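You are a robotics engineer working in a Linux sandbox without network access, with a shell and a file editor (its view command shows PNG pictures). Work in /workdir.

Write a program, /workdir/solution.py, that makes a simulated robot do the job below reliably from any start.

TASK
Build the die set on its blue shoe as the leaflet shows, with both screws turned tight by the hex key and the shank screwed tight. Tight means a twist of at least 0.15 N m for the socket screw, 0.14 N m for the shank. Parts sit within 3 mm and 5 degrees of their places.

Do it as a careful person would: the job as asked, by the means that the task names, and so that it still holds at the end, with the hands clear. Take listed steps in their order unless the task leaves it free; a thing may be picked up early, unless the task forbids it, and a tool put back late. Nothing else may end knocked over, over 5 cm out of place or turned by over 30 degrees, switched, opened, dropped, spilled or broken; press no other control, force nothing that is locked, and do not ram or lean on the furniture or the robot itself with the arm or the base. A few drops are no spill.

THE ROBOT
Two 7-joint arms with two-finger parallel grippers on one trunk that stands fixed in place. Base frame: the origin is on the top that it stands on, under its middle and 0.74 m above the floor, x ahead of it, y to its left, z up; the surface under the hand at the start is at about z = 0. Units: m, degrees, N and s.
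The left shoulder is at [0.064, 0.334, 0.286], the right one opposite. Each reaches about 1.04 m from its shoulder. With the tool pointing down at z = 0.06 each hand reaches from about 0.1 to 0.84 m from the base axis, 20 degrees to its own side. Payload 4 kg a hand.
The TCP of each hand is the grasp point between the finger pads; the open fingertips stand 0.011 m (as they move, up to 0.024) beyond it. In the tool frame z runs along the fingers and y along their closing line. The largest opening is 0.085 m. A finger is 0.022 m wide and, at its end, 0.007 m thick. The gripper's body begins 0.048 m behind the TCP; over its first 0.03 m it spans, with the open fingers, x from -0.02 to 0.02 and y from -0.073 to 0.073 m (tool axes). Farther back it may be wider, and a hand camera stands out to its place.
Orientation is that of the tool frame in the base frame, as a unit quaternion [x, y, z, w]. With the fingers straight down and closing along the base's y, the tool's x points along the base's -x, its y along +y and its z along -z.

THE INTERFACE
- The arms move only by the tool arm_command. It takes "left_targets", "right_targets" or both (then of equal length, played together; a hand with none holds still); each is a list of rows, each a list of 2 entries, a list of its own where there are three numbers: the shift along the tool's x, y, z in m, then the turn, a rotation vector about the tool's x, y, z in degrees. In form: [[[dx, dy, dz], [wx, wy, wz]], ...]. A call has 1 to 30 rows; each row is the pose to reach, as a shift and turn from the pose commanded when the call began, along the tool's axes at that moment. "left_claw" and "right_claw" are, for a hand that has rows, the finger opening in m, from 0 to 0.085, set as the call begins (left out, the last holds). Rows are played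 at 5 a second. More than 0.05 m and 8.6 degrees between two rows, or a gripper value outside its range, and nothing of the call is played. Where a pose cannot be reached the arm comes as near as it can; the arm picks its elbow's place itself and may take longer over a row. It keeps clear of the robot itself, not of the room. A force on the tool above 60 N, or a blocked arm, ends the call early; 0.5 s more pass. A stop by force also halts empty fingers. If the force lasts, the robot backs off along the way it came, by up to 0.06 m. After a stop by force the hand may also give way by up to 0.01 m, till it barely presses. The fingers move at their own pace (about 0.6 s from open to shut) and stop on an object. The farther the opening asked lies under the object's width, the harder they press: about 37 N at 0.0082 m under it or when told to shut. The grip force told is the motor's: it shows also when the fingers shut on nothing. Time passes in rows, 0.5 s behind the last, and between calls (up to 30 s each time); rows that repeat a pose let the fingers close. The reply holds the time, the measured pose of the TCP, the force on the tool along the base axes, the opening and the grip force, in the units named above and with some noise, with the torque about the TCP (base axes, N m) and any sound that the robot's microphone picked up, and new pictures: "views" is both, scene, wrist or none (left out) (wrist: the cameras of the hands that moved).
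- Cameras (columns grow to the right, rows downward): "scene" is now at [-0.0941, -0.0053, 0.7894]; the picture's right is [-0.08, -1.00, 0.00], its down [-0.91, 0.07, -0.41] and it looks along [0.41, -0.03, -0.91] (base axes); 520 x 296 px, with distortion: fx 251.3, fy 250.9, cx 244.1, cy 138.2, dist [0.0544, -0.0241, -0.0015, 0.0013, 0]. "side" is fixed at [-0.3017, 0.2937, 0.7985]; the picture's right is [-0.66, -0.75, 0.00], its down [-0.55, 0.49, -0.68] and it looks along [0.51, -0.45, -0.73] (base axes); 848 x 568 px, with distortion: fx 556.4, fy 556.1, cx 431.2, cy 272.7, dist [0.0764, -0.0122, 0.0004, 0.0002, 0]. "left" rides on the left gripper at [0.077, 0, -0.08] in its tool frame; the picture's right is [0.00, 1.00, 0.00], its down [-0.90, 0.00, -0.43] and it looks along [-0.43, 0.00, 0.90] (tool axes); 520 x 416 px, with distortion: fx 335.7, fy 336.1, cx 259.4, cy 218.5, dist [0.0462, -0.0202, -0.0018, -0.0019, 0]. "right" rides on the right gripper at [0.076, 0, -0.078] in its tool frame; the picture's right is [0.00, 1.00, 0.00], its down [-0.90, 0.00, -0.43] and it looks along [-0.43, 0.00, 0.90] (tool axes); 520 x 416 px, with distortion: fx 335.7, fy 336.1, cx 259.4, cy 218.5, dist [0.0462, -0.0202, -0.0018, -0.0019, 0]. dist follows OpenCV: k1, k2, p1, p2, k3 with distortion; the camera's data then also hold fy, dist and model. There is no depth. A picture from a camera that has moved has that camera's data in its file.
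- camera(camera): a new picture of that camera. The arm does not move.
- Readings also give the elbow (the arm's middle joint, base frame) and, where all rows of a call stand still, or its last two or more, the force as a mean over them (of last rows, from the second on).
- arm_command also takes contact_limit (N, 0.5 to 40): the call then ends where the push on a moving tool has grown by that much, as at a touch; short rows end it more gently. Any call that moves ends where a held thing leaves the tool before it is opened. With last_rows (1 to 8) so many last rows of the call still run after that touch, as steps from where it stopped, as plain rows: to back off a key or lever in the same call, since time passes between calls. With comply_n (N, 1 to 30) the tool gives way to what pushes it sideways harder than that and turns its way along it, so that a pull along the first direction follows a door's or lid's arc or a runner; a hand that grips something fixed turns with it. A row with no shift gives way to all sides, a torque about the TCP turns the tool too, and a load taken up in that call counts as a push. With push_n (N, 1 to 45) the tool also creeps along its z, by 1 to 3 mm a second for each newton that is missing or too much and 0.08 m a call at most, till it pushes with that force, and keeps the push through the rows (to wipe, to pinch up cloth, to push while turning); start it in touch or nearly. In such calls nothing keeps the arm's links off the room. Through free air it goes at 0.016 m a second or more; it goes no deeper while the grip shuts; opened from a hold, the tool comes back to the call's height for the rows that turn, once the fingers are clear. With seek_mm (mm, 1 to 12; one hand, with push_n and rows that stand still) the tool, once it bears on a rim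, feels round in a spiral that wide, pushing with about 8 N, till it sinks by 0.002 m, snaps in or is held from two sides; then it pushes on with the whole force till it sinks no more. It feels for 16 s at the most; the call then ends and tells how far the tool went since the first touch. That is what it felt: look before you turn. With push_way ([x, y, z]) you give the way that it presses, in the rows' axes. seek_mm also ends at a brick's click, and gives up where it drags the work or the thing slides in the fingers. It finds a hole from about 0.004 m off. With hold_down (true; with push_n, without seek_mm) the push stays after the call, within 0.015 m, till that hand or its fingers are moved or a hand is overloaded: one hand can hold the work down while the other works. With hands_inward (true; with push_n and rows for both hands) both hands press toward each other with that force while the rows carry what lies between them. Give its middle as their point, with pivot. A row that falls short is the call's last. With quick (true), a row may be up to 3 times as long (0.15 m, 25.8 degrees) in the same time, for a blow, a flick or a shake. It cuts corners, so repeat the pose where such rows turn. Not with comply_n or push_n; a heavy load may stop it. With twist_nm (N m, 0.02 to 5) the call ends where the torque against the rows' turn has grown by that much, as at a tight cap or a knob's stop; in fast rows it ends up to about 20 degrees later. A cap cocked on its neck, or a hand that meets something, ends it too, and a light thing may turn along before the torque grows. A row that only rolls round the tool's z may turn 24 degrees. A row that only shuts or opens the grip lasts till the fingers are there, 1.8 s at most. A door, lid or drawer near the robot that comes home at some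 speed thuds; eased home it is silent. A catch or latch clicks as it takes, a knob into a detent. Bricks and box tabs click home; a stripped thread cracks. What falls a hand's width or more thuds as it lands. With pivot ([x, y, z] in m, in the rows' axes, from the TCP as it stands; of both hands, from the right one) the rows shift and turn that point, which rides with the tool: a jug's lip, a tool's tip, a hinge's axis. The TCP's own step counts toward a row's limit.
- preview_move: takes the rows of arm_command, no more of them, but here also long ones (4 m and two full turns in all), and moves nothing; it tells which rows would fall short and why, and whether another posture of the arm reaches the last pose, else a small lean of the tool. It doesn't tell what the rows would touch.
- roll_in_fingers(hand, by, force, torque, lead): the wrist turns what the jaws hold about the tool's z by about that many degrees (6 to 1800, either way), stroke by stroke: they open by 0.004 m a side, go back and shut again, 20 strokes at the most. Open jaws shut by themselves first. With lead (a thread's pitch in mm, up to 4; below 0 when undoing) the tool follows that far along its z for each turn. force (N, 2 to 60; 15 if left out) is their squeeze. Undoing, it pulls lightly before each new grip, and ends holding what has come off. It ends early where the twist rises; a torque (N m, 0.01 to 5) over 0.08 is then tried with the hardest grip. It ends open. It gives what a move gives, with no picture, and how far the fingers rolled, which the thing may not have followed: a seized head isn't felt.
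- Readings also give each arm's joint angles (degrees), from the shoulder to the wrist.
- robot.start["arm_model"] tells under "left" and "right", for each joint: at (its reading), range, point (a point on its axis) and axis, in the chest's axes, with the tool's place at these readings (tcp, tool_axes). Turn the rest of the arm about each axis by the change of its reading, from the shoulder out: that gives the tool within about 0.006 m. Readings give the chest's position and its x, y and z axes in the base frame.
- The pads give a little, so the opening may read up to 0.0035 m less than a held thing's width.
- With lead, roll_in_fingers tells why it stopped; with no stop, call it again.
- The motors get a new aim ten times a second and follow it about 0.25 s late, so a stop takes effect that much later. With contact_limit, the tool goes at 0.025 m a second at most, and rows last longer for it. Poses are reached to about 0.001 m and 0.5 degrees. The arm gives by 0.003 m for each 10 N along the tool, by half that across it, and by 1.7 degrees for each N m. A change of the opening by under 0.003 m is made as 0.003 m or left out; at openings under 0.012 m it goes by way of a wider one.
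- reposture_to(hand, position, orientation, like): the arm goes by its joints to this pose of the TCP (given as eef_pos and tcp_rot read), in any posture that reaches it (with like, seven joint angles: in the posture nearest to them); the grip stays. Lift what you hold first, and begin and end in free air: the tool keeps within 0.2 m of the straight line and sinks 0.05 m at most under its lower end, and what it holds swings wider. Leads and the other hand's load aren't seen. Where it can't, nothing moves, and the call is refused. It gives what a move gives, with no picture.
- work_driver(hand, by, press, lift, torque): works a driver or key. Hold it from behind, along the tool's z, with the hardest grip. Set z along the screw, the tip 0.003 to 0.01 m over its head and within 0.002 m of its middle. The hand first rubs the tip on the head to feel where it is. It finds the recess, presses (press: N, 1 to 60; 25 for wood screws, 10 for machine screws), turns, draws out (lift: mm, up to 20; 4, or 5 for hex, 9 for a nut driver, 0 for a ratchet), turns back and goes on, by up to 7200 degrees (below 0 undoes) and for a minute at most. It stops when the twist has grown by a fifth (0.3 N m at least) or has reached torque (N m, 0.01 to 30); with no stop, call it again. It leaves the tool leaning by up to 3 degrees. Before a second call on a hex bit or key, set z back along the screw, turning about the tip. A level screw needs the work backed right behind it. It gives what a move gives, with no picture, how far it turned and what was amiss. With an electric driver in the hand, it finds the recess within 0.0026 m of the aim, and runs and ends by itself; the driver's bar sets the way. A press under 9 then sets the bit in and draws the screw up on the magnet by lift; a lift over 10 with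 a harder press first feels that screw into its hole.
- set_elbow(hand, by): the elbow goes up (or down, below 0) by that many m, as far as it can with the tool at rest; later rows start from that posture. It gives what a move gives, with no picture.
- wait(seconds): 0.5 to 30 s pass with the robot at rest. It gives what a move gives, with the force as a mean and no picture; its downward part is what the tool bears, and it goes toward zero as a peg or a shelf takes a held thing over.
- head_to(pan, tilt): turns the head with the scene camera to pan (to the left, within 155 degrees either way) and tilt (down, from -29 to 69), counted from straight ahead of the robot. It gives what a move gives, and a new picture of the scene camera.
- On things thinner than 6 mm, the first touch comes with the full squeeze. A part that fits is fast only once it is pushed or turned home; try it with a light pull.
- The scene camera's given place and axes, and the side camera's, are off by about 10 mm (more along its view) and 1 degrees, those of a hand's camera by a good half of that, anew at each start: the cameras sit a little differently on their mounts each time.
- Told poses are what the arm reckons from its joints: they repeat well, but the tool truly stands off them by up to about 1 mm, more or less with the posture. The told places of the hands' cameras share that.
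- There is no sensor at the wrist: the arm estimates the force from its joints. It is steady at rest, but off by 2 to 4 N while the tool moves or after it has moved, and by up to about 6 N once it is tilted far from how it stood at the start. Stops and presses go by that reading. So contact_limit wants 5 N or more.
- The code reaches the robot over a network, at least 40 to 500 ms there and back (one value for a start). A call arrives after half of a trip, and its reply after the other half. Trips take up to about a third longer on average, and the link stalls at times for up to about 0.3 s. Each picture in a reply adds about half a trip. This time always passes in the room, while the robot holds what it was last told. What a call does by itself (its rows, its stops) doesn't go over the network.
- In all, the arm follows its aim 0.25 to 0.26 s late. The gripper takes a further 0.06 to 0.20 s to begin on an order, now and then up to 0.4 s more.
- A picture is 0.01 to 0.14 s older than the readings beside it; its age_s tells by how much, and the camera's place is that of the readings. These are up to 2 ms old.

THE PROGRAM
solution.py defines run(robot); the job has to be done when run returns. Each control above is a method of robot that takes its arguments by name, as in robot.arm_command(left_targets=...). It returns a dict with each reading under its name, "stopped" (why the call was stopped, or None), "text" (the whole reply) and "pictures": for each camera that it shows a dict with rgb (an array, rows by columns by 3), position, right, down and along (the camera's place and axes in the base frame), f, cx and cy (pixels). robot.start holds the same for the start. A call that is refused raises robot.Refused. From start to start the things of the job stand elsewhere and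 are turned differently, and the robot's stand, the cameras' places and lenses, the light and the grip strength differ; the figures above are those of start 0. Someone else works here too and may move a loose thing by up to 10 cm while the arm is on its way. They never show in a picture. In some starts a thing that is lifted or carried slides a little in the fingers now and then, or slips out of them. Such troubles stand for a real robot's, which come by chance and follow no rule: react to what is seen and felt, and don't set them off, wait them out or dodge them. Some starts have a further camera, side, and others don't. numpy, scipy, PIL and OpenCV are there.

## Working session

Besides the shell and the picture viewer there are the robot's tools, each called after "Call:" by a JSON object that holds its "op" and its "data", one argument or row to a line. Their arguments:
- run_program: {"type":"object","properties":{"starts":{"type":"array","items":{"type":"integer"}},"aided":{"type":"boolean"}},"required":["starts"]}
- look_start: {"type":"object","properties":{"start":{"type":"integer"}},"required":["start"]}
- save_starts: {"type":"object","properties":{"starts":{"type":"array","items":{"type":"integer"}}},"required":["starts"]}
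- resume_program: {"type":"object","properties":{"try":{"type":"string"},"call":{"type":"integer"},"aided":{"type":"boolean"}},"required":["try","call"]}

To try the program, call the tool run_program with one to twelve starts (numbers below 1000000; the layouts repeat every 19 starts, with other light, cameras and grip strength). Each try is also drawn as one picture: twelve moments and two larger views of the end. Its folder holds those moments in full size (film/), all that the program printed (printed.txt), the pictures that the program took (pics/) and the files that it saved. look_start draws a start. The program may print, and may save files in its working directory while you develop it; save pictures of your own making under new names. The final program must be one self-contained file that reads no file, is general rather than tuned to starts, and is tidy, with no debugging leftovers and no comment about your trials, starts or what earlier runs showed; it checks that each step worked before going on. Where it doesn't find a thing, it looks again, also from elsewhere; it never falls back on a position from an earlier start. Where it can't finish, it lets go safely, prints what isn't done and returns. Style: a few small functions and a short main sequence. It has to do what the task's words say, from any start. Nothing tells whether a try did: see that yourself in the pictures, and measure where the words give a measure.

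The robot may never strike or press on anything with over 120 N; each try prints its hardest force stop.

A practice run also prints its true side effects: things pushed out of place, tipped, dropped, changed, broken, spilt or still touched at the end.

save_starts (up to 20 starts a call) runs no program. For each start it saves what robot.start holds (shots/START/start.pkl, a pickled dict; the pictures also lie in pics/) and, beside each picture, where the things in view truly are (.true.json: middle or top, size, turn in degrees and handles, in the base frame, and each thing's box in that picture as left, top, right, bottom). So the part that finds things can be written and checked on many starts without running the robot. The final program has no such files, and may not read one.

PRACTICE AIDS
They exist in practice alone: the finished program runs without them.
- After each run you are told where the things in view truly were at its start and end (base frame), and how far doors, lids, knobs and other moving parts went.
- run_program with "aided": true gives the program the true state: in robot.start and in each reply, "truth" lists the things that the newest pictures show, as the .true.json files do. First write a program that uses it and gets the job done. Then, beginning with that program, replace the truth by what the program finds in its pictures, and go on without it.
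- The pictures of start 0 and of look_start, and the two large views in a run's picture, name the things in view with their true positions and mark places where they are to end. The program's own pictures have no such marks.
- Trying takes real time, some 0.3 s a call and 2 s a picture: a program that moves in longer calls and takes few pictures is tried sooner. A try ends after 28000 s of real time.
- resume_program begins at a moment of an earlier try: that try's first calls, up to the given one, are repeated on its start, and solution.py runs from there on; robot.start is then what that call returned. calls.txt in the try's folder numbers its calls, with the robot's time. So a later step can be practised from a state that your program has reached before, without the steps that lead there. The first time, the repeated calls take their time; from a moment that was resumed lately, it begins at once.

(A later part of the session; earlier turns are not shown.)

View /workdir/v/m.png

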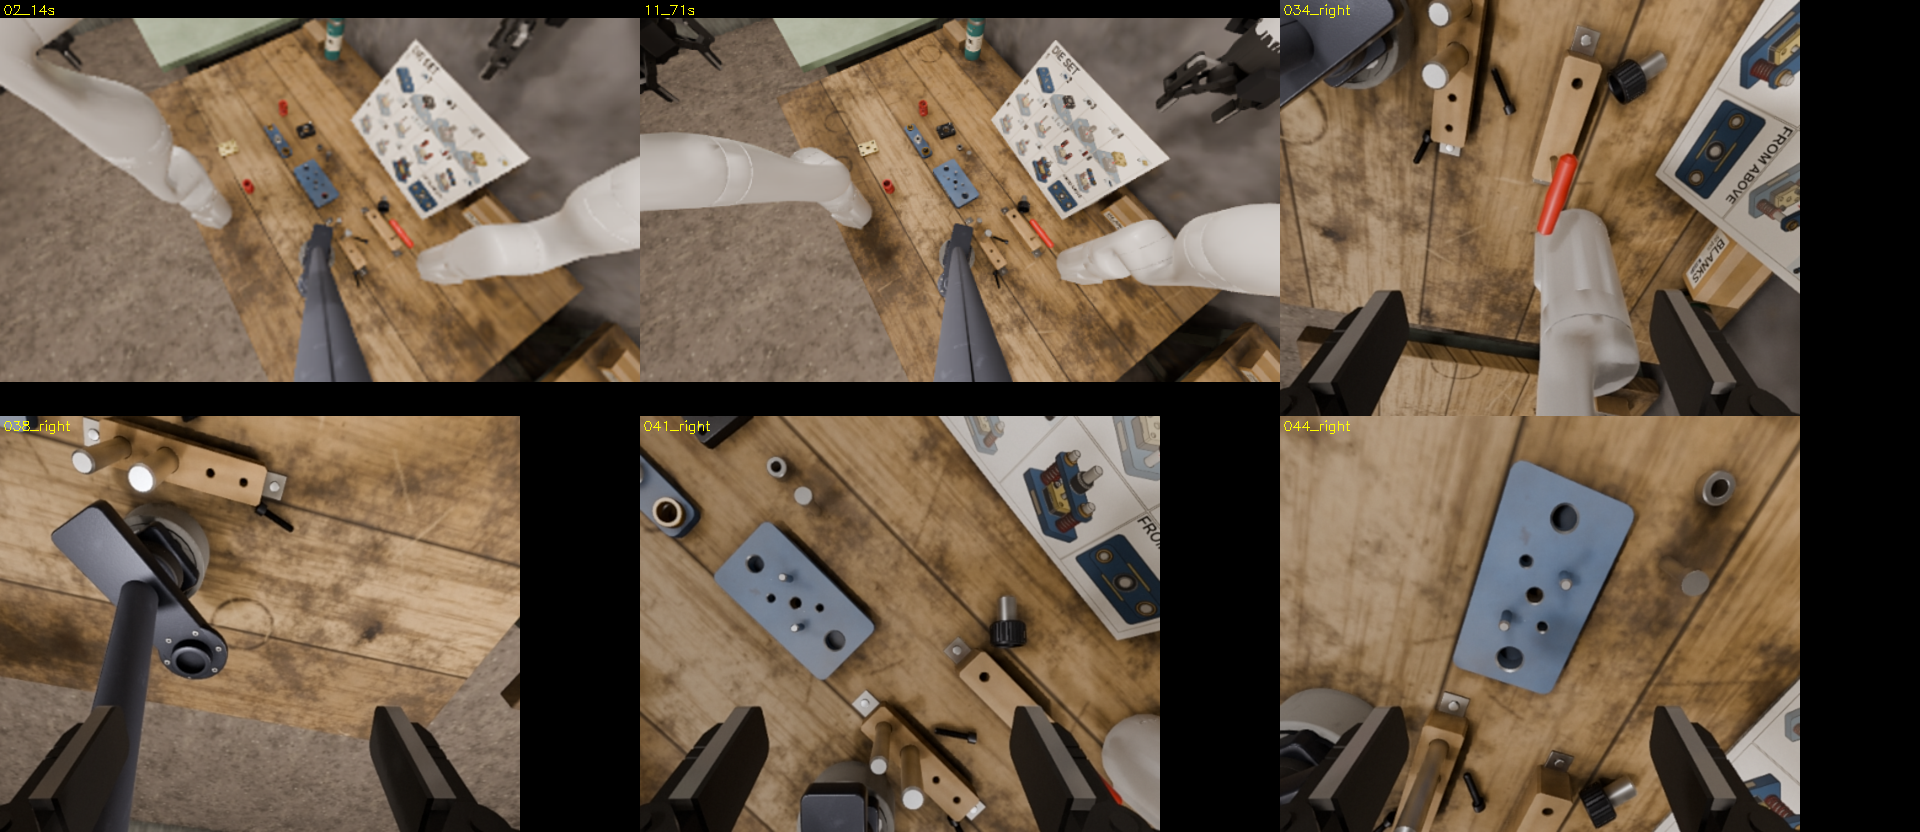

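```bash
cd /workdir; ls; ls dev runs; cat dev/a_world.py
```

```text
dev
fix6.pkl
mont.py
pics
runs
shots
solution.py
start0
t1.py
t2.py
t3.py
t4.py
t5.py
t6.py
tools_truth.py
v
dev:
a_world.py
b_arm.py
base0.py
base1.py
cam.py
e1.py
e2.py
e3.py
e4.py
e5.py

runs:
002_start6
003_start6
004_start6
005_start6
006_start1
006_start11
006_start14
006_start4
007_start0
007_start1
007_start11
007_start13
007_start14
007_start2
007_start4
007_start8
"""Builds the die set on its shoe: die block, bush, stripper plate, screws, pillars, springs, top plate, punch, shank."""
from collections import namedtuple

import cv2
import numpy as np
from scipy.optimize import least_squares
from scipy.spatial.transform import Rotation

MM = 0.001
UP = np.array([0.0, 0.0, 1.0])
inv, norm = np.linalg.inv, np.linalg.norm


class Trouble(Exception):
    """A step did not go as it should."""


# ---------------------------------------------------------------- poses (4 x 4 matrices; m and degrees)

def shift(x=0.0, y=0.0, z=0.0):
    pose = np.eye(4)
    pose[:3, 3] = x, y, z
    return pose


def turn(x=0.0, y=0.0, z=0.0):
    pose = np.eye(4)
    pose[:3, :3] = Rotation.from_rotvec([x, y, z], degrees=True).as_matrix()
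    return pose


def apply(pose, points):
    return np.asarray(points) @ pose[:3, :3].T + pose[:3, 3]


def rotvec(pose):
    return Rotation.from_matrix(pose[:3, :3]).as_rotvec(degrees=True)


def heading(way):
    return np.degrees(np.arctan2(way[1], way[0]))


def wrap(angle):
    return (angle + 180) % 360 - 180


def swing(start, end):
    """The shortest turn that takes one direction into another."""
    axis = np.cross(start, end)
    if norm(axis) < 1e-9:
        return turn(x=0 if np.dot(start, end) > 0 else 180)
    return turn(*axis / norm(axis) * np.degrees(np.arctan2(norm(axis), np.dot(start, end))))


def downward(place, yaw, pitch=0.0):
    """A tool pose with the fingers down and the camera toward yaw."""
    return shift(*place) @ turn(z=yaw) @ turn(x=180) @ turn(y=pitch)


# ---------------------------------------------------------------- the shapes of things (given in mm)

Solid = namedtuple("Solid", "frame half corner")


def slab(length, width, foot, top, corner=0.0, at=(0, 0), lean=np.eye(4)):
    """A prism with rounded corners."""
    frame = shift(at[0] * MM, at[1] * MM, (foot + top) / 2 * MM) @ lean
    return Solid(frame, np.array([length, width, top - foot]) / 2 * MM, corner * MM)


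def rod(diameter, foot, top, **where):
    return slab(diameter, diameter, foot, top, diameter / 2, **where)


def link(start, end, radius):
    """A rod between two points (m)."""
    frame = shift(*(start + end) / 2) @ swing(UP, end - start)
    return Solid(frame, np.array([radius, radius, norm(end - start) / 2]), radius)


def placed(pose, solids):
    return [solid._replace(frame=pose @ solid.frame) for solid in solids]


def distance(points, solids):
    """From each point to the nearest solid; below zero inside."""
    nearest = np.full(points.shape[:-1], 1.0)
    for frame, half, corner in solids:
        q = np.abs((points - frame[:3, 3]) @ frame[:3, :3]) - half + [corner, corner, 0]
        side = np.hypot(*np.moveaxis(np.maximum(q[..., :2], 0), -1, 0)) + np.minimum(q[..., :2].max(-1), 0) - corner
        gap = np.hypot(np.maximum(side, 0), np.maximum(q[..., 2], 0)) + np.minimum(np.maximum(side, q[..., 2]), 0)
        nearest = np.minimum(nearest, gap)
    return nearest


def skin(solid, spacing):
    """Points that cover a solid's surface."""
    axes = [np.linspace(-h, h, int(np.ceil(2 * h / spacing)) + 1) for h in solid.half]
    points = np.stack(np.meshgrid(*axes), -1).reshape(-1, 3)
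    points = points[(np.abs(points) > solid.half - 1e-9).any(1)]
    core = np.clip(points[:, :2], solid.corner - solid.half[:2], solid.half[:2] - solid.corner)
    out = points[:, :2] - core
    points[:, :2] = core + out * np.minimum(1, solid.corner / np.maximum(norm(out, axis=1, keepdims=True), 1e-9))
    return apply(solid.frame, points)


Kind = namedtuple("Kind", "solids rings colour rests symmetry", defaults=((0,), 0))
DOWELS, TAPPED, BORES = [(-21, 14), (21, -14)], [(21, 14), (-21, -14)], {"thin": -56, "thick": 56}
CORNER_HOLES = DOWELS + TAPPED

# rings: (x, y, z, diameter) of the edges of holes and chamfers; rests: the tilts in which the thing can lie;
# symmetry: the turn about its axis that leaves it alike (0 for round things)
KINDS = {
    "shoe": Kind([slab(156, 84, 0, 20, 8)] + [rod(8, 20, 42, at=at) for at in DOWELS],
                 [(-56, 0, 20, 19), (-56, 0, 19, 16.5), (56, 0, 20, 23), (56, 0, 19, 20.5), (0, 0, 20, 13)]
                 + [(*at, 20, 9) for at in TAPPED], "blue", (0,), 360),
    "die block": Kind([slab(60, 48, 0, 16, 4)], [(0, 0, 16, 22)] + [(*at, 16, 10) for at in CORNER_HOLES],
                      "dark", (0,), 180),
    "bush": Kind([rod(20, 0, 16)], [(0, 0, 16, 10.5)], "steel", (0, 90)),
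    "stripper plate": Kind([slab(60, 48, 0, 12, 4)], [(0, 0, 12, 13.5)] + [(*at, 12, 10) for at in CORNER_HOLES],
                           "brass", (0,), 180),
    "screw": Kind([rod(8, 0, 38), rod(13, 38, 46)], [], "dark", (86,)),
    "thin pillar": Kind([rod(16, 0, 100)], [(0, 0, 100, 13)], "steel", (0, 90)),
    "thick pillar": Kind([rod(20, 0, 100)], [(0, 0, 100, 17)], "steel", (0, 90)),
    "spring": Kind([rod(30, 0, 50)], [(0, 0, 50, 22)], "red", (0, 90)),
    "top plate": Kind([slab(146, 40, 0, 12, 10), rod(26, 12, 18, at=(-56, 0)), rod(30, 12, 18, at=(56, 0)),
                       rod(27, 12, 20)], [(-56, 0, 18, 17), (56, 0, 18, 21), (0, 0, 20, 11)], "blue", (0,), 360),
    "punch": Kind([rod(10, 0, 50), rod(16, 50, 56)], [], "steel", (0, 86)),
    "shank": Kind([rod(35, 0, 24), rod(20, 24, 52)], [], "dark", (0, 106, 91)),
    "hex key": Kind([rod(6.5, 0, 100), rod(16.5, 66, 150, lean=turn(y=90))], [], "red", (0,), 180),
}


class Thing:
    def __init__(self, kind, pose):
        self.kind, self.pose = kind, pose
        self.shape = KINDS[kind]

    @property
    def solids(self):
        return placed(self.pose, self.shape.solids)

    @property
    def height(self):
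        return max(solid.frame[2, 3] + np.abs(solid.frame[2, :3]) @ solid.half for solid in self.shape.solids)

    @property
    def middle(self):
        return apply(self.pose, UP * self.height / 2)

    @property
    def upright(self):
        return self.pose[2, 2] > 0.9


def resting(kind, place, yaw, tilt=0.0, level=0.0):
    """A thing with its middle over place, tilted from upright toward yaw and bearing on the given level."""
    thing = Thing(kind, turn(z=yaw) @ turn(y=tilt))
    lowest = min(skin(solid, min(solid.half))[:, 2].min() for solid in thing.solids)
    thing.pose = shift(*(np.asarray(place[:2]) - thing.middle[:2]), level - lowest) @ thing.pose
    return thing
```

```bash
cd /workdir; cat dev/b_arm.py; cat dev/e5.py
```

```text
# ---------------------------------------------------------------- the arms

OPEN = 0.085
STILL = [[0, 0, 0], [0, 0, 0]]
HEAD_POST = [rod(110, 0, 70), slab(170, 76, 60, 105, 10, at=(-20, 0)),
             link(np.array([0.03, 0, 0.1]), np.array([-0.09, 0, 0.8]), 0.028)]


def fingertip(opening):
    """How far the fingertips stand beyond the TCP."""
    return np.interp(opening, [0, 0.016, 0.035, 0.048, 0.06, 0.07, OPEN],
                     [0.024, 0.0244, 0.0232, 0.0214, 0.019, 0.0164, 0.011])


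def finger_solids(opening):
    tip, gap = fingertip(opening) / MM, opening / 2 / MM
    return [slab(width, thick, tip - back, tip - front, at=(0, side * (gap + thick / 2))) for side in (-1, 1)
            for width, thick, front, back in ((22, 8, 0, 20), (22, 16, 20, 32), (38, 28, 32, 56))]


HAND_BODY = [slab(40, 140, -78, -46, 8), rod(80, -140, -70), slab(22, 42, -125, -58, at=(-47, 0)),
             slab(62, 100, -175, -65, 8, at=(72, 0)), rod(90, -310, -140)]
BODY_POINTS = np.concatenate([skin(solid, 0.022) for solid in HAND_BODY[:4]] + [skin(HAND_BODY[4], 0.045)])


class Arm:
    def __init__(self, robot, name):
        self.robot, self.name = robot, name
        self.side = 1 if name == "left" else -1
        model = robot.start["arm_model"][name]
        points = np.array(model["point"]) + robot.start["chest position"]
        self.shoulder = np.array([*points[0, :2], points[1, 2]])
        self.upper, self.fore = norm(points[3] - points[1]), norm(points[5] - points[3])
        self.hand = norm(np.array(model["tcp"]) - model["point"][5])
        self.mount = np.zeros(6)
        self.load = self.grip = None
        self.read(robot.start)

    def read(self, reply):
        self.reply = reply
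        self.pose = shift(*reply[f"{self.name}_eef_pos"])
        self.pose[:3, :3] = Rotation.from_quat(reply[f"{self.name}_tcp_rot"]).as_matrix()
        self.opening = reply[f"{self.name}_grip_width"]
        self.force = np.array(reply[f"{self.name}_force"])
        self.elbow = np.array(reply[f"{self.name}_elbow"])
        self.angles = reply[f"{self.name}_joint angles"]
        return reply

    def wrist(self, pose):
        return pose[:3, 3] - self.hand * pose[:3, 2]

    def posture(self, pose):
        """The joint angles for a tool pose with the elbow up, and the elbow's place."""
        way = self.wrist(pose) - self.shoulder
        bend = np.arccos(np.clip((way @ way - self.upper ** 2 - self.fore ** 2) / (2 * self.upper * self.fore), -1, 1))
        lean = np.arctan2(norm(way[:2]), way[2]) - np.arctan2(self.fore * np.sin(bend), self.upper + self.fore * np.cos(bend))
        upper_arm = turn(z=heading(way)) @ turn(y=np.degrees(lean))
        rest = (upper_arm @ turn(y=np.degrees(bend))).T @ turn(*rotvec(pose)) @ turn(z=180)
        roll, nod = heading(rest[:, 2]), np.degrees(np.arccos(np.clip(rest[2, 2], -1, 1)))
        spin = heading([-rest[2, 0], rest[2, 1]])
        angles = [-heading(way) * self.side, np.degrees(lean), 0, np.degrees(bend), roll * self.side, nod, spin * self.side]
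        return np.array(angles), self.shoulder + upper_arm[:3, 2] * self.upper

    def slack(self, pose):
        """How many degrees the posture for a pose keeps from the nearest joint limit."""
        angles = self.posture(pose)[0]
        return min(angles[3] - 10, 143 - angles[3], 115 - angles[5], angles[5] - 10, 170 - abs(angles[6]))

    @property
    def base(self):
        return link(self.shoulder * [1, 1, 0], self.shoulder + UP * 0.06, 0.058)

    @property
    def solids(self):
        return ([self.base, link(self.shoulder, self.elbow, 0.058), link(self.elbow, self.wrist(self.pose), 0.055)]
                + placed(self.pose, HAND_BODY + finger_solids(self.opening)))

    def clearance(self, poses, opening, solids, load=()):
        """The least room between the solids and this arm, with its load, at any of the poses."""
        fine = np.concatenate([skin(solid, 0.011) for solid in finger_solids(opening) + list(load)])
        room = 1.0
        for pose in poses:
            tips, body = apply(pose, fine), apply(pose, BODY_POINTS)
            near = [s for s in solids + [self.base]
                    if distance(apply(pose, [[0, 0, 0], [0, 0, -0.12], [0, 0, -0.25]]), [s]).min() < 0.17]
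            forearm = np.linspace(self.wrist(pose), self.posture(pose)[1], 8)
            room = min(room, distance(tips, near).min(), distance(body, near).min() - 0.004, body[:, 2].min() - 0.004,
                       distance(forearm, [s for s in solids if s.frame[2, 3] > 0.15]).min() - 0.06)
        return room

    def polar(self, pose):
        """A tool pose as the wrist's bearing and reach from the shoulder, the height, the tilt and the spin."""
        way = self.wrist(pose) - self.shoulder
        tilt = swing(-UP, pose[:3, 2])
        spin = wrap(heading((tilt.T @ pose)[:, 0]) - heading(way))
        return np.array([heading(way), norm(way[:2]), pose[2, 3], *rotvec(tilt)[:2], spin])

    def unpolar(self, bearing, reach, height, tilt_x, tilt_y, spin):
        pose = turn(tilt_x, tilt_y) @ downward((0, 0, 0), bearing + spin)
        place = self.shoulder + apply(turn(z=bearing), [reach, 0, 0]) + self.hand * pose[:3, 2]
        return shift(place[0], place[1], height) @ pose

    def route(self, goal, height):
        """Poses that lead up to a height, round the shoulder and down to the goal, a row apart."""
        start, end = self.polar(self.pose), self.polar(goal)
        corners = [start, start.copy(), end.copy(), end]
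        for corner in corners[1:3]:
            rise = max(height - corner[2], 0)
            above = self.wrist(self.unpolar(*corner))[2] + rise - self.shoulder[2]
            corner[2] += rise
            if rise > 0:
                corner[1] = min(corner[1], np.sqrt((self.upper + self.fore - 0.01) ** 2 - above ** 2))
        poses = []
        for a, b in zip(corners, corners[1:]):
            if np.allclose(a, b):
                continue
            probe = [self.unpolar(*a + (b - a) * k / 8) for k in range(9)]
            steps = [inv(p) @ q for p, q in zip(probe, probe[1:])]
            count = int(8 * max(max(norm(s[:3, 3]) / 0.047, norm(rotvec(s)) / 8.2) for s in steps)) + 1
            poses += [self.unpolar(*a + (b - a) * (k + 1) / count) for k in range(count)]
        return poses or [goal]

    def rows(self, poses):
        rows, last = [], np.zeros(3)
        for pose in poses:
            step = inv(self.pose) @ pose
            angle = rotvec(step)
            other = angle * (1 - 360 / max(norm(angle), 1e-9))
            last = min(angle, other, key=lambda a: norm(a - last))
            rows.append([step[:3, 3].tolist(), last.tolist()])
        return rows

    def can_follow(self, poses):
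        every = int(np.ceil(len(poses) / 29))
        rows = self.rows(poses[::-1][::every][::-1])
        return "fall short" not in self.robot.preview_move(**{f"{self.name}_targets": rows})["text"]

    def command(self, rows, opening=None, **options):
        if opening is not None:
            options[f"{self.name}_claw"] = float(np.clip(opening, 0, OPEN))
        return self.read(self.robot.arm_command(**{f"{self.name}_targets": rows}, **options))

    def follow(self, poses, opening=None):
        for first in range(0, len(poses), 30):
            chunk = poses[first:first + 30]
            stopped = self.command(self.rows(chunk), opening)["stopped"]
            miss = inv(self.pose) @ chunk[-1]
            if stopped or norm(miss[:3, 3]) > 0.003 or norm(rotvec(miss)) > 1.5:
                raise Trouble(f"the {self.name} arm did not get there ({stopped or 'out of reach'})")

    def line(self, goal, step=0.04):
        """Poses along the straight line to the goal."""
        way, angle = goal[:3, 3] - self.pose[:3, 3], rotvec(inv(self.pose) @ goal)
        count = min(int(max(norm(way) / step, norm(angle) / 8)) + 1, 30)
        return [shift(*way * (k + 1) / count) @ self.pose @ turn(*angle * (k + 1) / count) for k in range(count)]

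    def feel(self, goal, force, step=0.005):
        """Goes straight to the goal, or till it meets that force; tells whether it did."""
        return bool(self.command(self.rows(self.line(goal, step)), contact_limit=force)["stopped"])

    def fingers(self, opening):
        self.command([STILL], opening)

    def reposture(self, goal):
        quat = Rotation.from_matrix(goal[:3, :3]).as_quat()
        self.read(self.robot.reposture_to(hand=self.name, position=goal[:3, 3].tolist(), orientation=quat.tolist(),
                                          like=self.posture(goal)[0].tolist()))

    def picture(self):
        return self.robot.camera(camera=self.name)["pictures"][self.name]


import pickle, time
np.set_printoptions(precision=4, suppress=True, linewidth=200)
def P(*a): print(*a, file=open('log.txt', 'a'))
def run(robot):
    L, R = arms = [Arm(robot, n) for n in ('left', 'right')]
    T = {t['name']: t for t in robot.start['truth']}
    c = T['thin pillar']['centre']; yaw = T['thin pillar']['yaw']
    S = shift(c[0], c[1], 0) @ turn(z=yaw) @ shift(-0.159, 0.03, 0)
    wall = placed(S, [slab(3000, 100, 0, 2000, at=(0, 510))])
    park = {}
    for A in sorted(arms, key=lambda a: -abs(a.pose[1, 3])):
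        A.follow(A.line(shift(z=0.36 - A.pose[2, 3]) @ A.pose))
        for b in (70, 45, 20, 0):
            p = A.unpolar(b * A.side, 0.22, 0.42, 0, 0, 0)
            if A.clearance(A.route(p, 0.36), OPEN, wall) > 0.03: break
        park[A] = p; A.reposture(p); P(A.name, b, A.angles, A.posture(p)[0], A.reply['time_s'], A.reply['stopped'], [l for l in A.reply['text'].split('\n') if not l.startswith(('left_','right_','chest','head','truth'))])
    log = []
    for A, B in ((L, R), (R, L)):
        for lat, dep in ((0.32, 0.08), (0.32, -0.16), (0.07, -0.18), (0.07, 0.08)):
            tgt = apply(S, [-lat * A.side, dep, 0]); best = []
            for y in range(0, 360, 30):
                for pitch in (20, 5, -10):
                    p = downward((0, 0, 0), y, pitch)
                    look = p[:3, :3] @ [-np.sin(np.radians(19)), 0, np.cos(np.radians(19))]
                    p = shift(*(tgt - look * 0.37 / -look[2] - apply(p, [0.077, 0, -0.08]))) @ p
                    if A.slack(p) > 2: best.append((abs(pitch - 20) * 3 + abs(A.polar(p)[5] - A.polar(A.pose)[5]) * 0.3 + abs(A.polar(p)[5]) * 0.2, p))
            for cost, p in sorted(best, key=lambda b: b[0]):
                way = A.route(p, 0.3)
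                if A.clearance(way, OPEN, wall + HEAD_POST + B.solids) > 0.02 and A.can_follow(way):
                    A.follow(way); log.append((A.name, 'survey', A.picture(), A.pose)); P(A.name, lat, dep, A.polar(p), A.reply['time_s']); break
            else: P('none', lat, dep)
        y0 = heading(S[:3, 3] - A.shoulder)
        for spin, z, pitch in ((0, 0.17, 0), (95, 0.15, -12), (-95, 0.15, 0)):
            p = downward((S[0, 3], S[1, 3], z), y0 + spin, pitch)
            A.follow(A.route(p, 0)); log.append((A.name, 'spin', A.picture(), A.pose))
        A.follow(A.route(park[A], 0.3)); P(A.reply['time_s'], A.angles)
    log.append(('scene', 'scene', robot.camera(camera='scene')['pictures']['scene'], None))
    pickle.dump(log, open('log.pkl', 'wb'))
```

```bash
cd /workdir; cat dev/cam.py; cat dev/e4.py; cat tools_truth.py; cat mont.py
```

```text
import numpy as np, cv2, json, glob
from scipy.spatial.transform import Rotation as Rot
from scipy.optimize import least_squares
np.set_printoptions(precision=4, suppress=True, linewidth=200)
def load(f):
    p = json.load(open(f[:-4] + '.json')); p['rgb'] = cv2.imread(f)[..., ::-1].copy(); return p

class View:
    def __init__(self, pic, fix=np.zeros(6)):
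        self.rgb = pic['rgb']
        self.lens = np.array([[pic['f'], 0, pic['cx']], [0, pic.get('fy', pic['f']), pic['cy']], [0, 0, 1.0]])
        self.dist = np.array(pic.get('dist', np.zeros(5)), float)
        self.told = np.array(pic['position'], float), Rot.from_matrix(np.array([pic['right'], pic['down'], pic['along']]).T).as_matrix()
        self.correct(fix)
    def correct(self, fix):
        self.pos = self.told[0] + self.told[1] @ fix[:3]
        self.rot = self.told[1] @ Rot.from_rotvec(fix[3:]).as_matrix()
        return self
    def pixels(self, pts):
        c = (pts - self.pos) @ self.rot
        z = np.maximum(c[..., 2], 1e-3)
        x, y = np.clip(c[..., 0] / z, -1.6, 1.6), np.clip(c[..., 1] / z, -1.6, 1.6)
        k1, k2, p1, p2, _ = self.dist
        r = x * x + y * y; g = 1 + k1 * r + k2 * r * r
        u = x * g + 2 * p1 * x * y + p2 * (r + 2 * x * x); v = y * g + p1 * (r + 2 * y * y) + 2 * p2 * x * y
        return np.stack([u * self.lens[0, 0] + self.lens[0, 2], v * self.lens[1, 1] + self.lens[1, 2]], -1)
    def rays(self, px):
        n = cv2.undistortPoints(np.asarray(px, float).reshape(-1, 1, 2), self.lens, self.dist).reshape(-1, 2)
        return np.c_[n, np.ones(len(n))]
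    def ground(self, rays, z=0.0):
        d = rays @ self.rot.T
        return self.pos + d * ((z - self.pos[2]) / d[:, 2:])
    def ortho(self, c, z, half, res):
        n = int(half / res); g = np.arange(-n, n + 1) * res
        X, Y = np.meshgrid(c[0] + g, c[1] + g, indexing='ij')
        px = self.pixels(np.stack([X, Y, np.full_like(X, z)], -1)).astype(np.float32)
        return cv2.remap(self.rgb, px[..., 0], px[..., 1], cv2.INTER_CUBIC)

def calibrate(pics, verbose=False):
    views = [View(p) for p in pics]
    sift = cv2.SIFT_create(1500, contrastThreshold=0.008, enable_precise_upscale=True)
    feats = []
    for v in views:
        k, d = sift.detectAndCompute(cv2.cvtColor(v.rgb, cv2.COLOR_RGB2GRAY), None)
        feats.append((v.rays([p.pt for p in k]), d))
    pairs = []
    for i in range(len(views)):
        for j in range(i):
            m = [(a.queryIdx, a.trainIdx) for a, b in cv2.BFMatcher().knnMatch(feats[i][1], feats[j][1], k=2) if a.distance < 0.8 * b.distance]
            if not m: continue
            m = np.array(m); a, b = feats[i][0][m[:, 0]], feats[j][0][m[:, 1]]
            ok = np.linalg.norm(views[i].ground(a) - views[j].ground(b), axis=1) < 0.03
            pairs.append((i, j, a[ok], b[ok]))
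    def gaps(fix):
        for v in views: v.correct(fix)
        return np.concatenate([(views[i].ground(a) - views[j].ground(b))[:, :2] for i, j, a, b in pairs]).ravel()
    fix = np.zeros(6)
    for scale in (0.004, 0.001, 0.0004):
        fix = least_squares(gaps, fix, loss='cauchy', f_scale=scale, x_scale=[1, 1, 1, 4, 4, 4]).x
    g = np.linalg.norm(gaps(fix).reshape(-1, 2), axis=1)
    if verbose: print(len(g), (g < 0.001).sum(), 'median mm', round(np.median(g[g < 0.002]) * 1000, 2), fix[:3] * 1000, np.degrees(fix[3:]))
    return fix
def show(A, tag, r=None):
    r = A.last
    print(f"{tag} t={r['time_s']:.0f} pos={(A.pos*1000).round(1)} F={A.force} T={A.torque} w={A.width} g={A.grip}", [l[:330] for l in extra(r)[0] if 'joints allow' not in l])
def park(A):
    if A.pos[2] < 0.28: A.move([A.pos[0], A.pos[1], 0.3])
    if abs(A.pos[1]) < 0.55: travel(A, [0.3, 0.6 * A.side, 0.3], down(50 * A.side), 0.3)
def wrap(a): return (a + 180) % 360 - 180
def tip(w): return np.interp(w, [0, .012, .02, .035, .048, .06, .07, .085], [.024, .0244, .0243, .0232, .0214, .019, .0164, .011])
def polar(A, pos, R):
    W = np.array(pos) - R[:, 2] * 0.3095 - A.shoulder
    az = np.degrees(np.arctan2(W[1], W[0]))
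    ax = np.cross([0, 0, -1], R[:, 2]); n = np.linalg.norm(ax)
    tilt = ax / max(n, 1e-9) * np.arctan2(n, -R[2, 2])
    x = Rot.from_rotvec(-tilt).apply(R[:, 0])
    return np.array([az, np.hypot(*W[:2]), pos[2], *tilt[:2], wrap(np.degrees(np.arctan2(x[1], x[0])) - az)])
def unpolar(A, s):
    R = Rot.from_rotvec([s[3], s[4], 0]).as_matrix() @ down(s[0] + s[5])
    p = A.shoulder + rz(s[0]) @ [s[1], 0, 0] + R[:, 2] * 0.3095; p[2] = s[2]
    return p, R
def travel(A, pos, R, z, claw=None, **kw):
    a, b = polar(A, A.pos, A.rot), polar(A, pos, R)
    a2, b2 = a.copy(), b.copy(); a2[2] = b2[2] = max(z, min(a[2], b[2]))
    a2[2] = max(a2[2], a[2]); b2[2] = max(b2[2], b[2])
    way = []
    for u, v in ((a, a2), (a2, b2), (b2, b)):
        d = abs(v - u)
        n = int(np.ceil(max(np.linalg.norm([np.radians(d[0]) * 0.7 + np.hypot(d[3], d[4]) * 0.31, d[1], d[2]]) / 0.045, (abs(v[0] + v[5] - u[0] - u[5]) + np.degrees(np.hypot(d[3], d[4]))) / 8) - 1e-3))
        way += [unpolar(A, u + (v - u) * (i + 1) / n) for i in range(n)]
    while way:
        rows = [[(A.rot.T @ (p - A.pos)).tolist(), Rot.from_matrix(A.rot.T @ r).as_rotvec(degrees=True).tolist()] for p, r in way[:20]]
        way = way[20:]
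        r = A.cmd(rows, claw, **({} if way else kw))
        if r['stopped']: show(A, 'travel stopped'); break
def best_yaw(A, pos, yaws):
    return min(yaws, key=lambda y: abs(polar(A, pos, down(y))[5]))
def pick(A, xy, ztip, yaw, w, z=0.16):
    p = np.array([*xy, ztip + tip(w)]); R = down(yaw)
    travel(A, p + [0, 0, 0.08], R, z, claw=min(0.085, w + 0.02))
    A.move(p + [0, 0, 0.02], R); A.move(p, R, step=0.005, contact_limit=8); show(A, ' down')
    A.still(5, claw=0.0); show(A, ' grip'); g = A.pos.copy()
    A.move(p + [0, 0, 0.06 if ztip < 0.06 else 0.04], R, step=0.02, views='wrist'); show(A, ' lift')
    return g[2]
def insert(A, xy, z_in, z_end, yaw, w, z=0.16, force=10):
    R = down(yaw)
    travel(A, [*xy, z_in + 0.02], R, z)
    A.move([*xy, z_in + 0.005], R, views='wrist'); show(A, ' hover')
    A.move([*xy, z_end - 0.002], R, step=0.003, contact_limit=force); show(A, f' in {z_in*1e3:.1f} end {z_end*1e3:.1f}')
    if A.pos[2] > z_end + 0.0015:
        A.still(10, push_n=15, seek_mm=3); show(A, ' seek')
    A.still(3, claw=min(0.085, w + 0.012)); show(A, ' open')
    A.shift([0, 0, 0.07], 3, views='wrist')
    print('   ', [(t['name'], t['centre'], t['yaw'], t['tilt']) for t in A.last['truth'] if abs(t['centre'][0] - .325) < .04 and abs(t['centre'][1]) < .08 and 'shoe' not in t['name']])
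def handover(A, B, off, up_a, wB, depth):
    """off: the part's top in A's frame, up_a: its axis in A's frame"""
    H = np.array([0.32, 0.0, 0.19]); zA = np.array([0, -A.side, -1]) / 2 ** .5; up = np.array([0, -A.side, 1]) / 2 ** .5
    RA = np.c_[up, np.cross(zA, up), zA] @ np.array([up_a, np.cross([0, 0, 1], np.sign(up_a[0]) * np.array([1, 0, 0])), np.cross(up_a, [0, np.sign(up_a[0]), 0])])
    RB = np.c_[[1.0, 0, 0], np.cross(-up, [1.0, 0, 0]), -up]
    travel(A, H - RA @ off, RA, 0.18)
    pB = H + up * (tip(wB) - depth)
    travel(B, pB + up * 0.06, RB, 0.2, claw=wB + 0.016, views='wrist')
    B.move(pB + up * 0.02, RB, views='wrist')
    B.move(pB, RB, step=0.005, contact_limit=6); show(B, ' take')
    B.still(5, claw=0); show(B, ' shut'); show(A, ' giver')
    A.still(3, claw=min(0.085, A.width + 0.015))
    B.move(pB + up * 0.06, RB, step=0.02, views='wrist'); show(B, ' away')
    A.move(A.pos - A.rot[:, 2] * 0.05); park(A)
def run(robot):
    L, R = Arm(robot, 'left'), Arm(robot, 'right')
    S = np.array([0.325, 0.0])
    for A in (L, R):
        A.move([A.pos[0], A.pos[1], 0.32]); A.swing([0.3, 0.6 * A.side, 0.32], down(50 * A.side))
    print('block'); g = pick(R, (0.264, 0.298), 0.003, best_yaw(R, (0.264, 0.298, 0), (22, -158)), 0.048)
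    insert(R, S, g + 0.042, g + 0.020, 90, 0.048)
    print('bush'); g = pick(R, (0.206, 0.185), 0.008, 70, 0.02)
    insert(R, S, g + 0.036, g + 0.030, 0, 0.02)
    R.move([*S, 0.07], down(0), claw=0, hold=2); R.move([*S, 0.055], down(0), step=0.003, contact_limit=15); show(R, 'press bush 60')
    park(R)
    print('stripper'); g = pick(L, (0.349, 0.202), 0.002, best_yaw(L, (0.349, 0.202, 0), (39, -141)), 0.048)
    insert(L, S, g + 0.042, g + 0.036, -90, 0.048)
    for c, a, hole in (((0.228, -0.169), -92, (0.339, -0.021)), ((0.148, -0.262), -58, (0.311, 0.021))):
        print('screw'); u = rz(a) @ [1, 0, 0]
        y = best_yaw(L, (*c, 0), (a, a + 180)); sg = 1 if y == a else -1
        g = pick(L, np.array(c) - u[:2] * 0.008, 0.001, y, 0.008)
        handover(L, R, np.array([0.031 * sg, 0, g - 0.0066]), np.array([sg * 0.998, 0, -0.065]), 0.013, 0.013)
        z = tip(0.013) - 0.013 + 0.046
        insert(R, hole, 0.048 + z, 0.020 + z, 50, 0.013, force=6)
        park(R)
import json,glob,pickle,sys
def truth(s):
    out=[]
    for f in glob.glob(f'shots/{s}/pics/*.true.json'):
        for t in json.load(open(f))['things']:
            if not any(o['name']==t['name'] and o['centre']==t['centre'] for o in out): out.append(t)
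    return sorted(out,key=lambda t:t['name'])
if __name__=='__main__':
  for s in map(int,sys.argv[1:]):
    d=pickle.load(open(f'shots/{s}/start.pkl','rb'))
    print(s,list(d['pictures'].keys()) if 'pictures' in d else [k for k in d if k in('side',)],d['left_eef_pos'],d['right_eef_pos'],d['head pan, tilt'],d['chest position'])
    print('   '+'; '.join(f"{t['name'].replace('die ','')[:7]} {t['centre'][0]*1000:.0f},{t['centre'][1]*1000:.0f},{t['centre'][2]*1000:.0f} y{t['yaw']:.0f}"+(f" t{t['tilt']}" if t['tilt'] else '') for t in truth(s)))
import cv2,sys,numpy as np
def mont(files,out,cols=3,scale=1.0,rot=False):
    ims=[]
    for f in files:
        a=cv2.imread(f) if isinstance(f,str) else f
        if rot: a=a[::-1,::-1]
        a=cv2.resize(a,None,fx=scale,fy=scale,interpolation=cv2.INTER_CUBIC if scale>1 else cv2.INTER_AREA)
        if isinstance(f,str): cv2.putText(a,f.split('/')[-1][:-4],(3,14),0,0.45,(0,255,255),1)
        ims.append(a)
    h=max(a.shape[0] for a in ims); w=max(a.shape[1] for a in ims)
    rows=(len(ims)+cols-1)//cols
    M=np.zeros((h*rows,w*cols,3),np.uint8)
    for i,a in enumerate(ims): M[i//cols*h:i//cols*h+a.shape[0],i%cols*w:i%cols*w+a.shape[1]]=a
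    cv2.imwrite(out,M)
if __name__=='__main__':
    mont(sys.argv[4:],'v/m.png',int(sys.argv[1]),float(sys.argv[2]),sys.argv[3]=='r')
```

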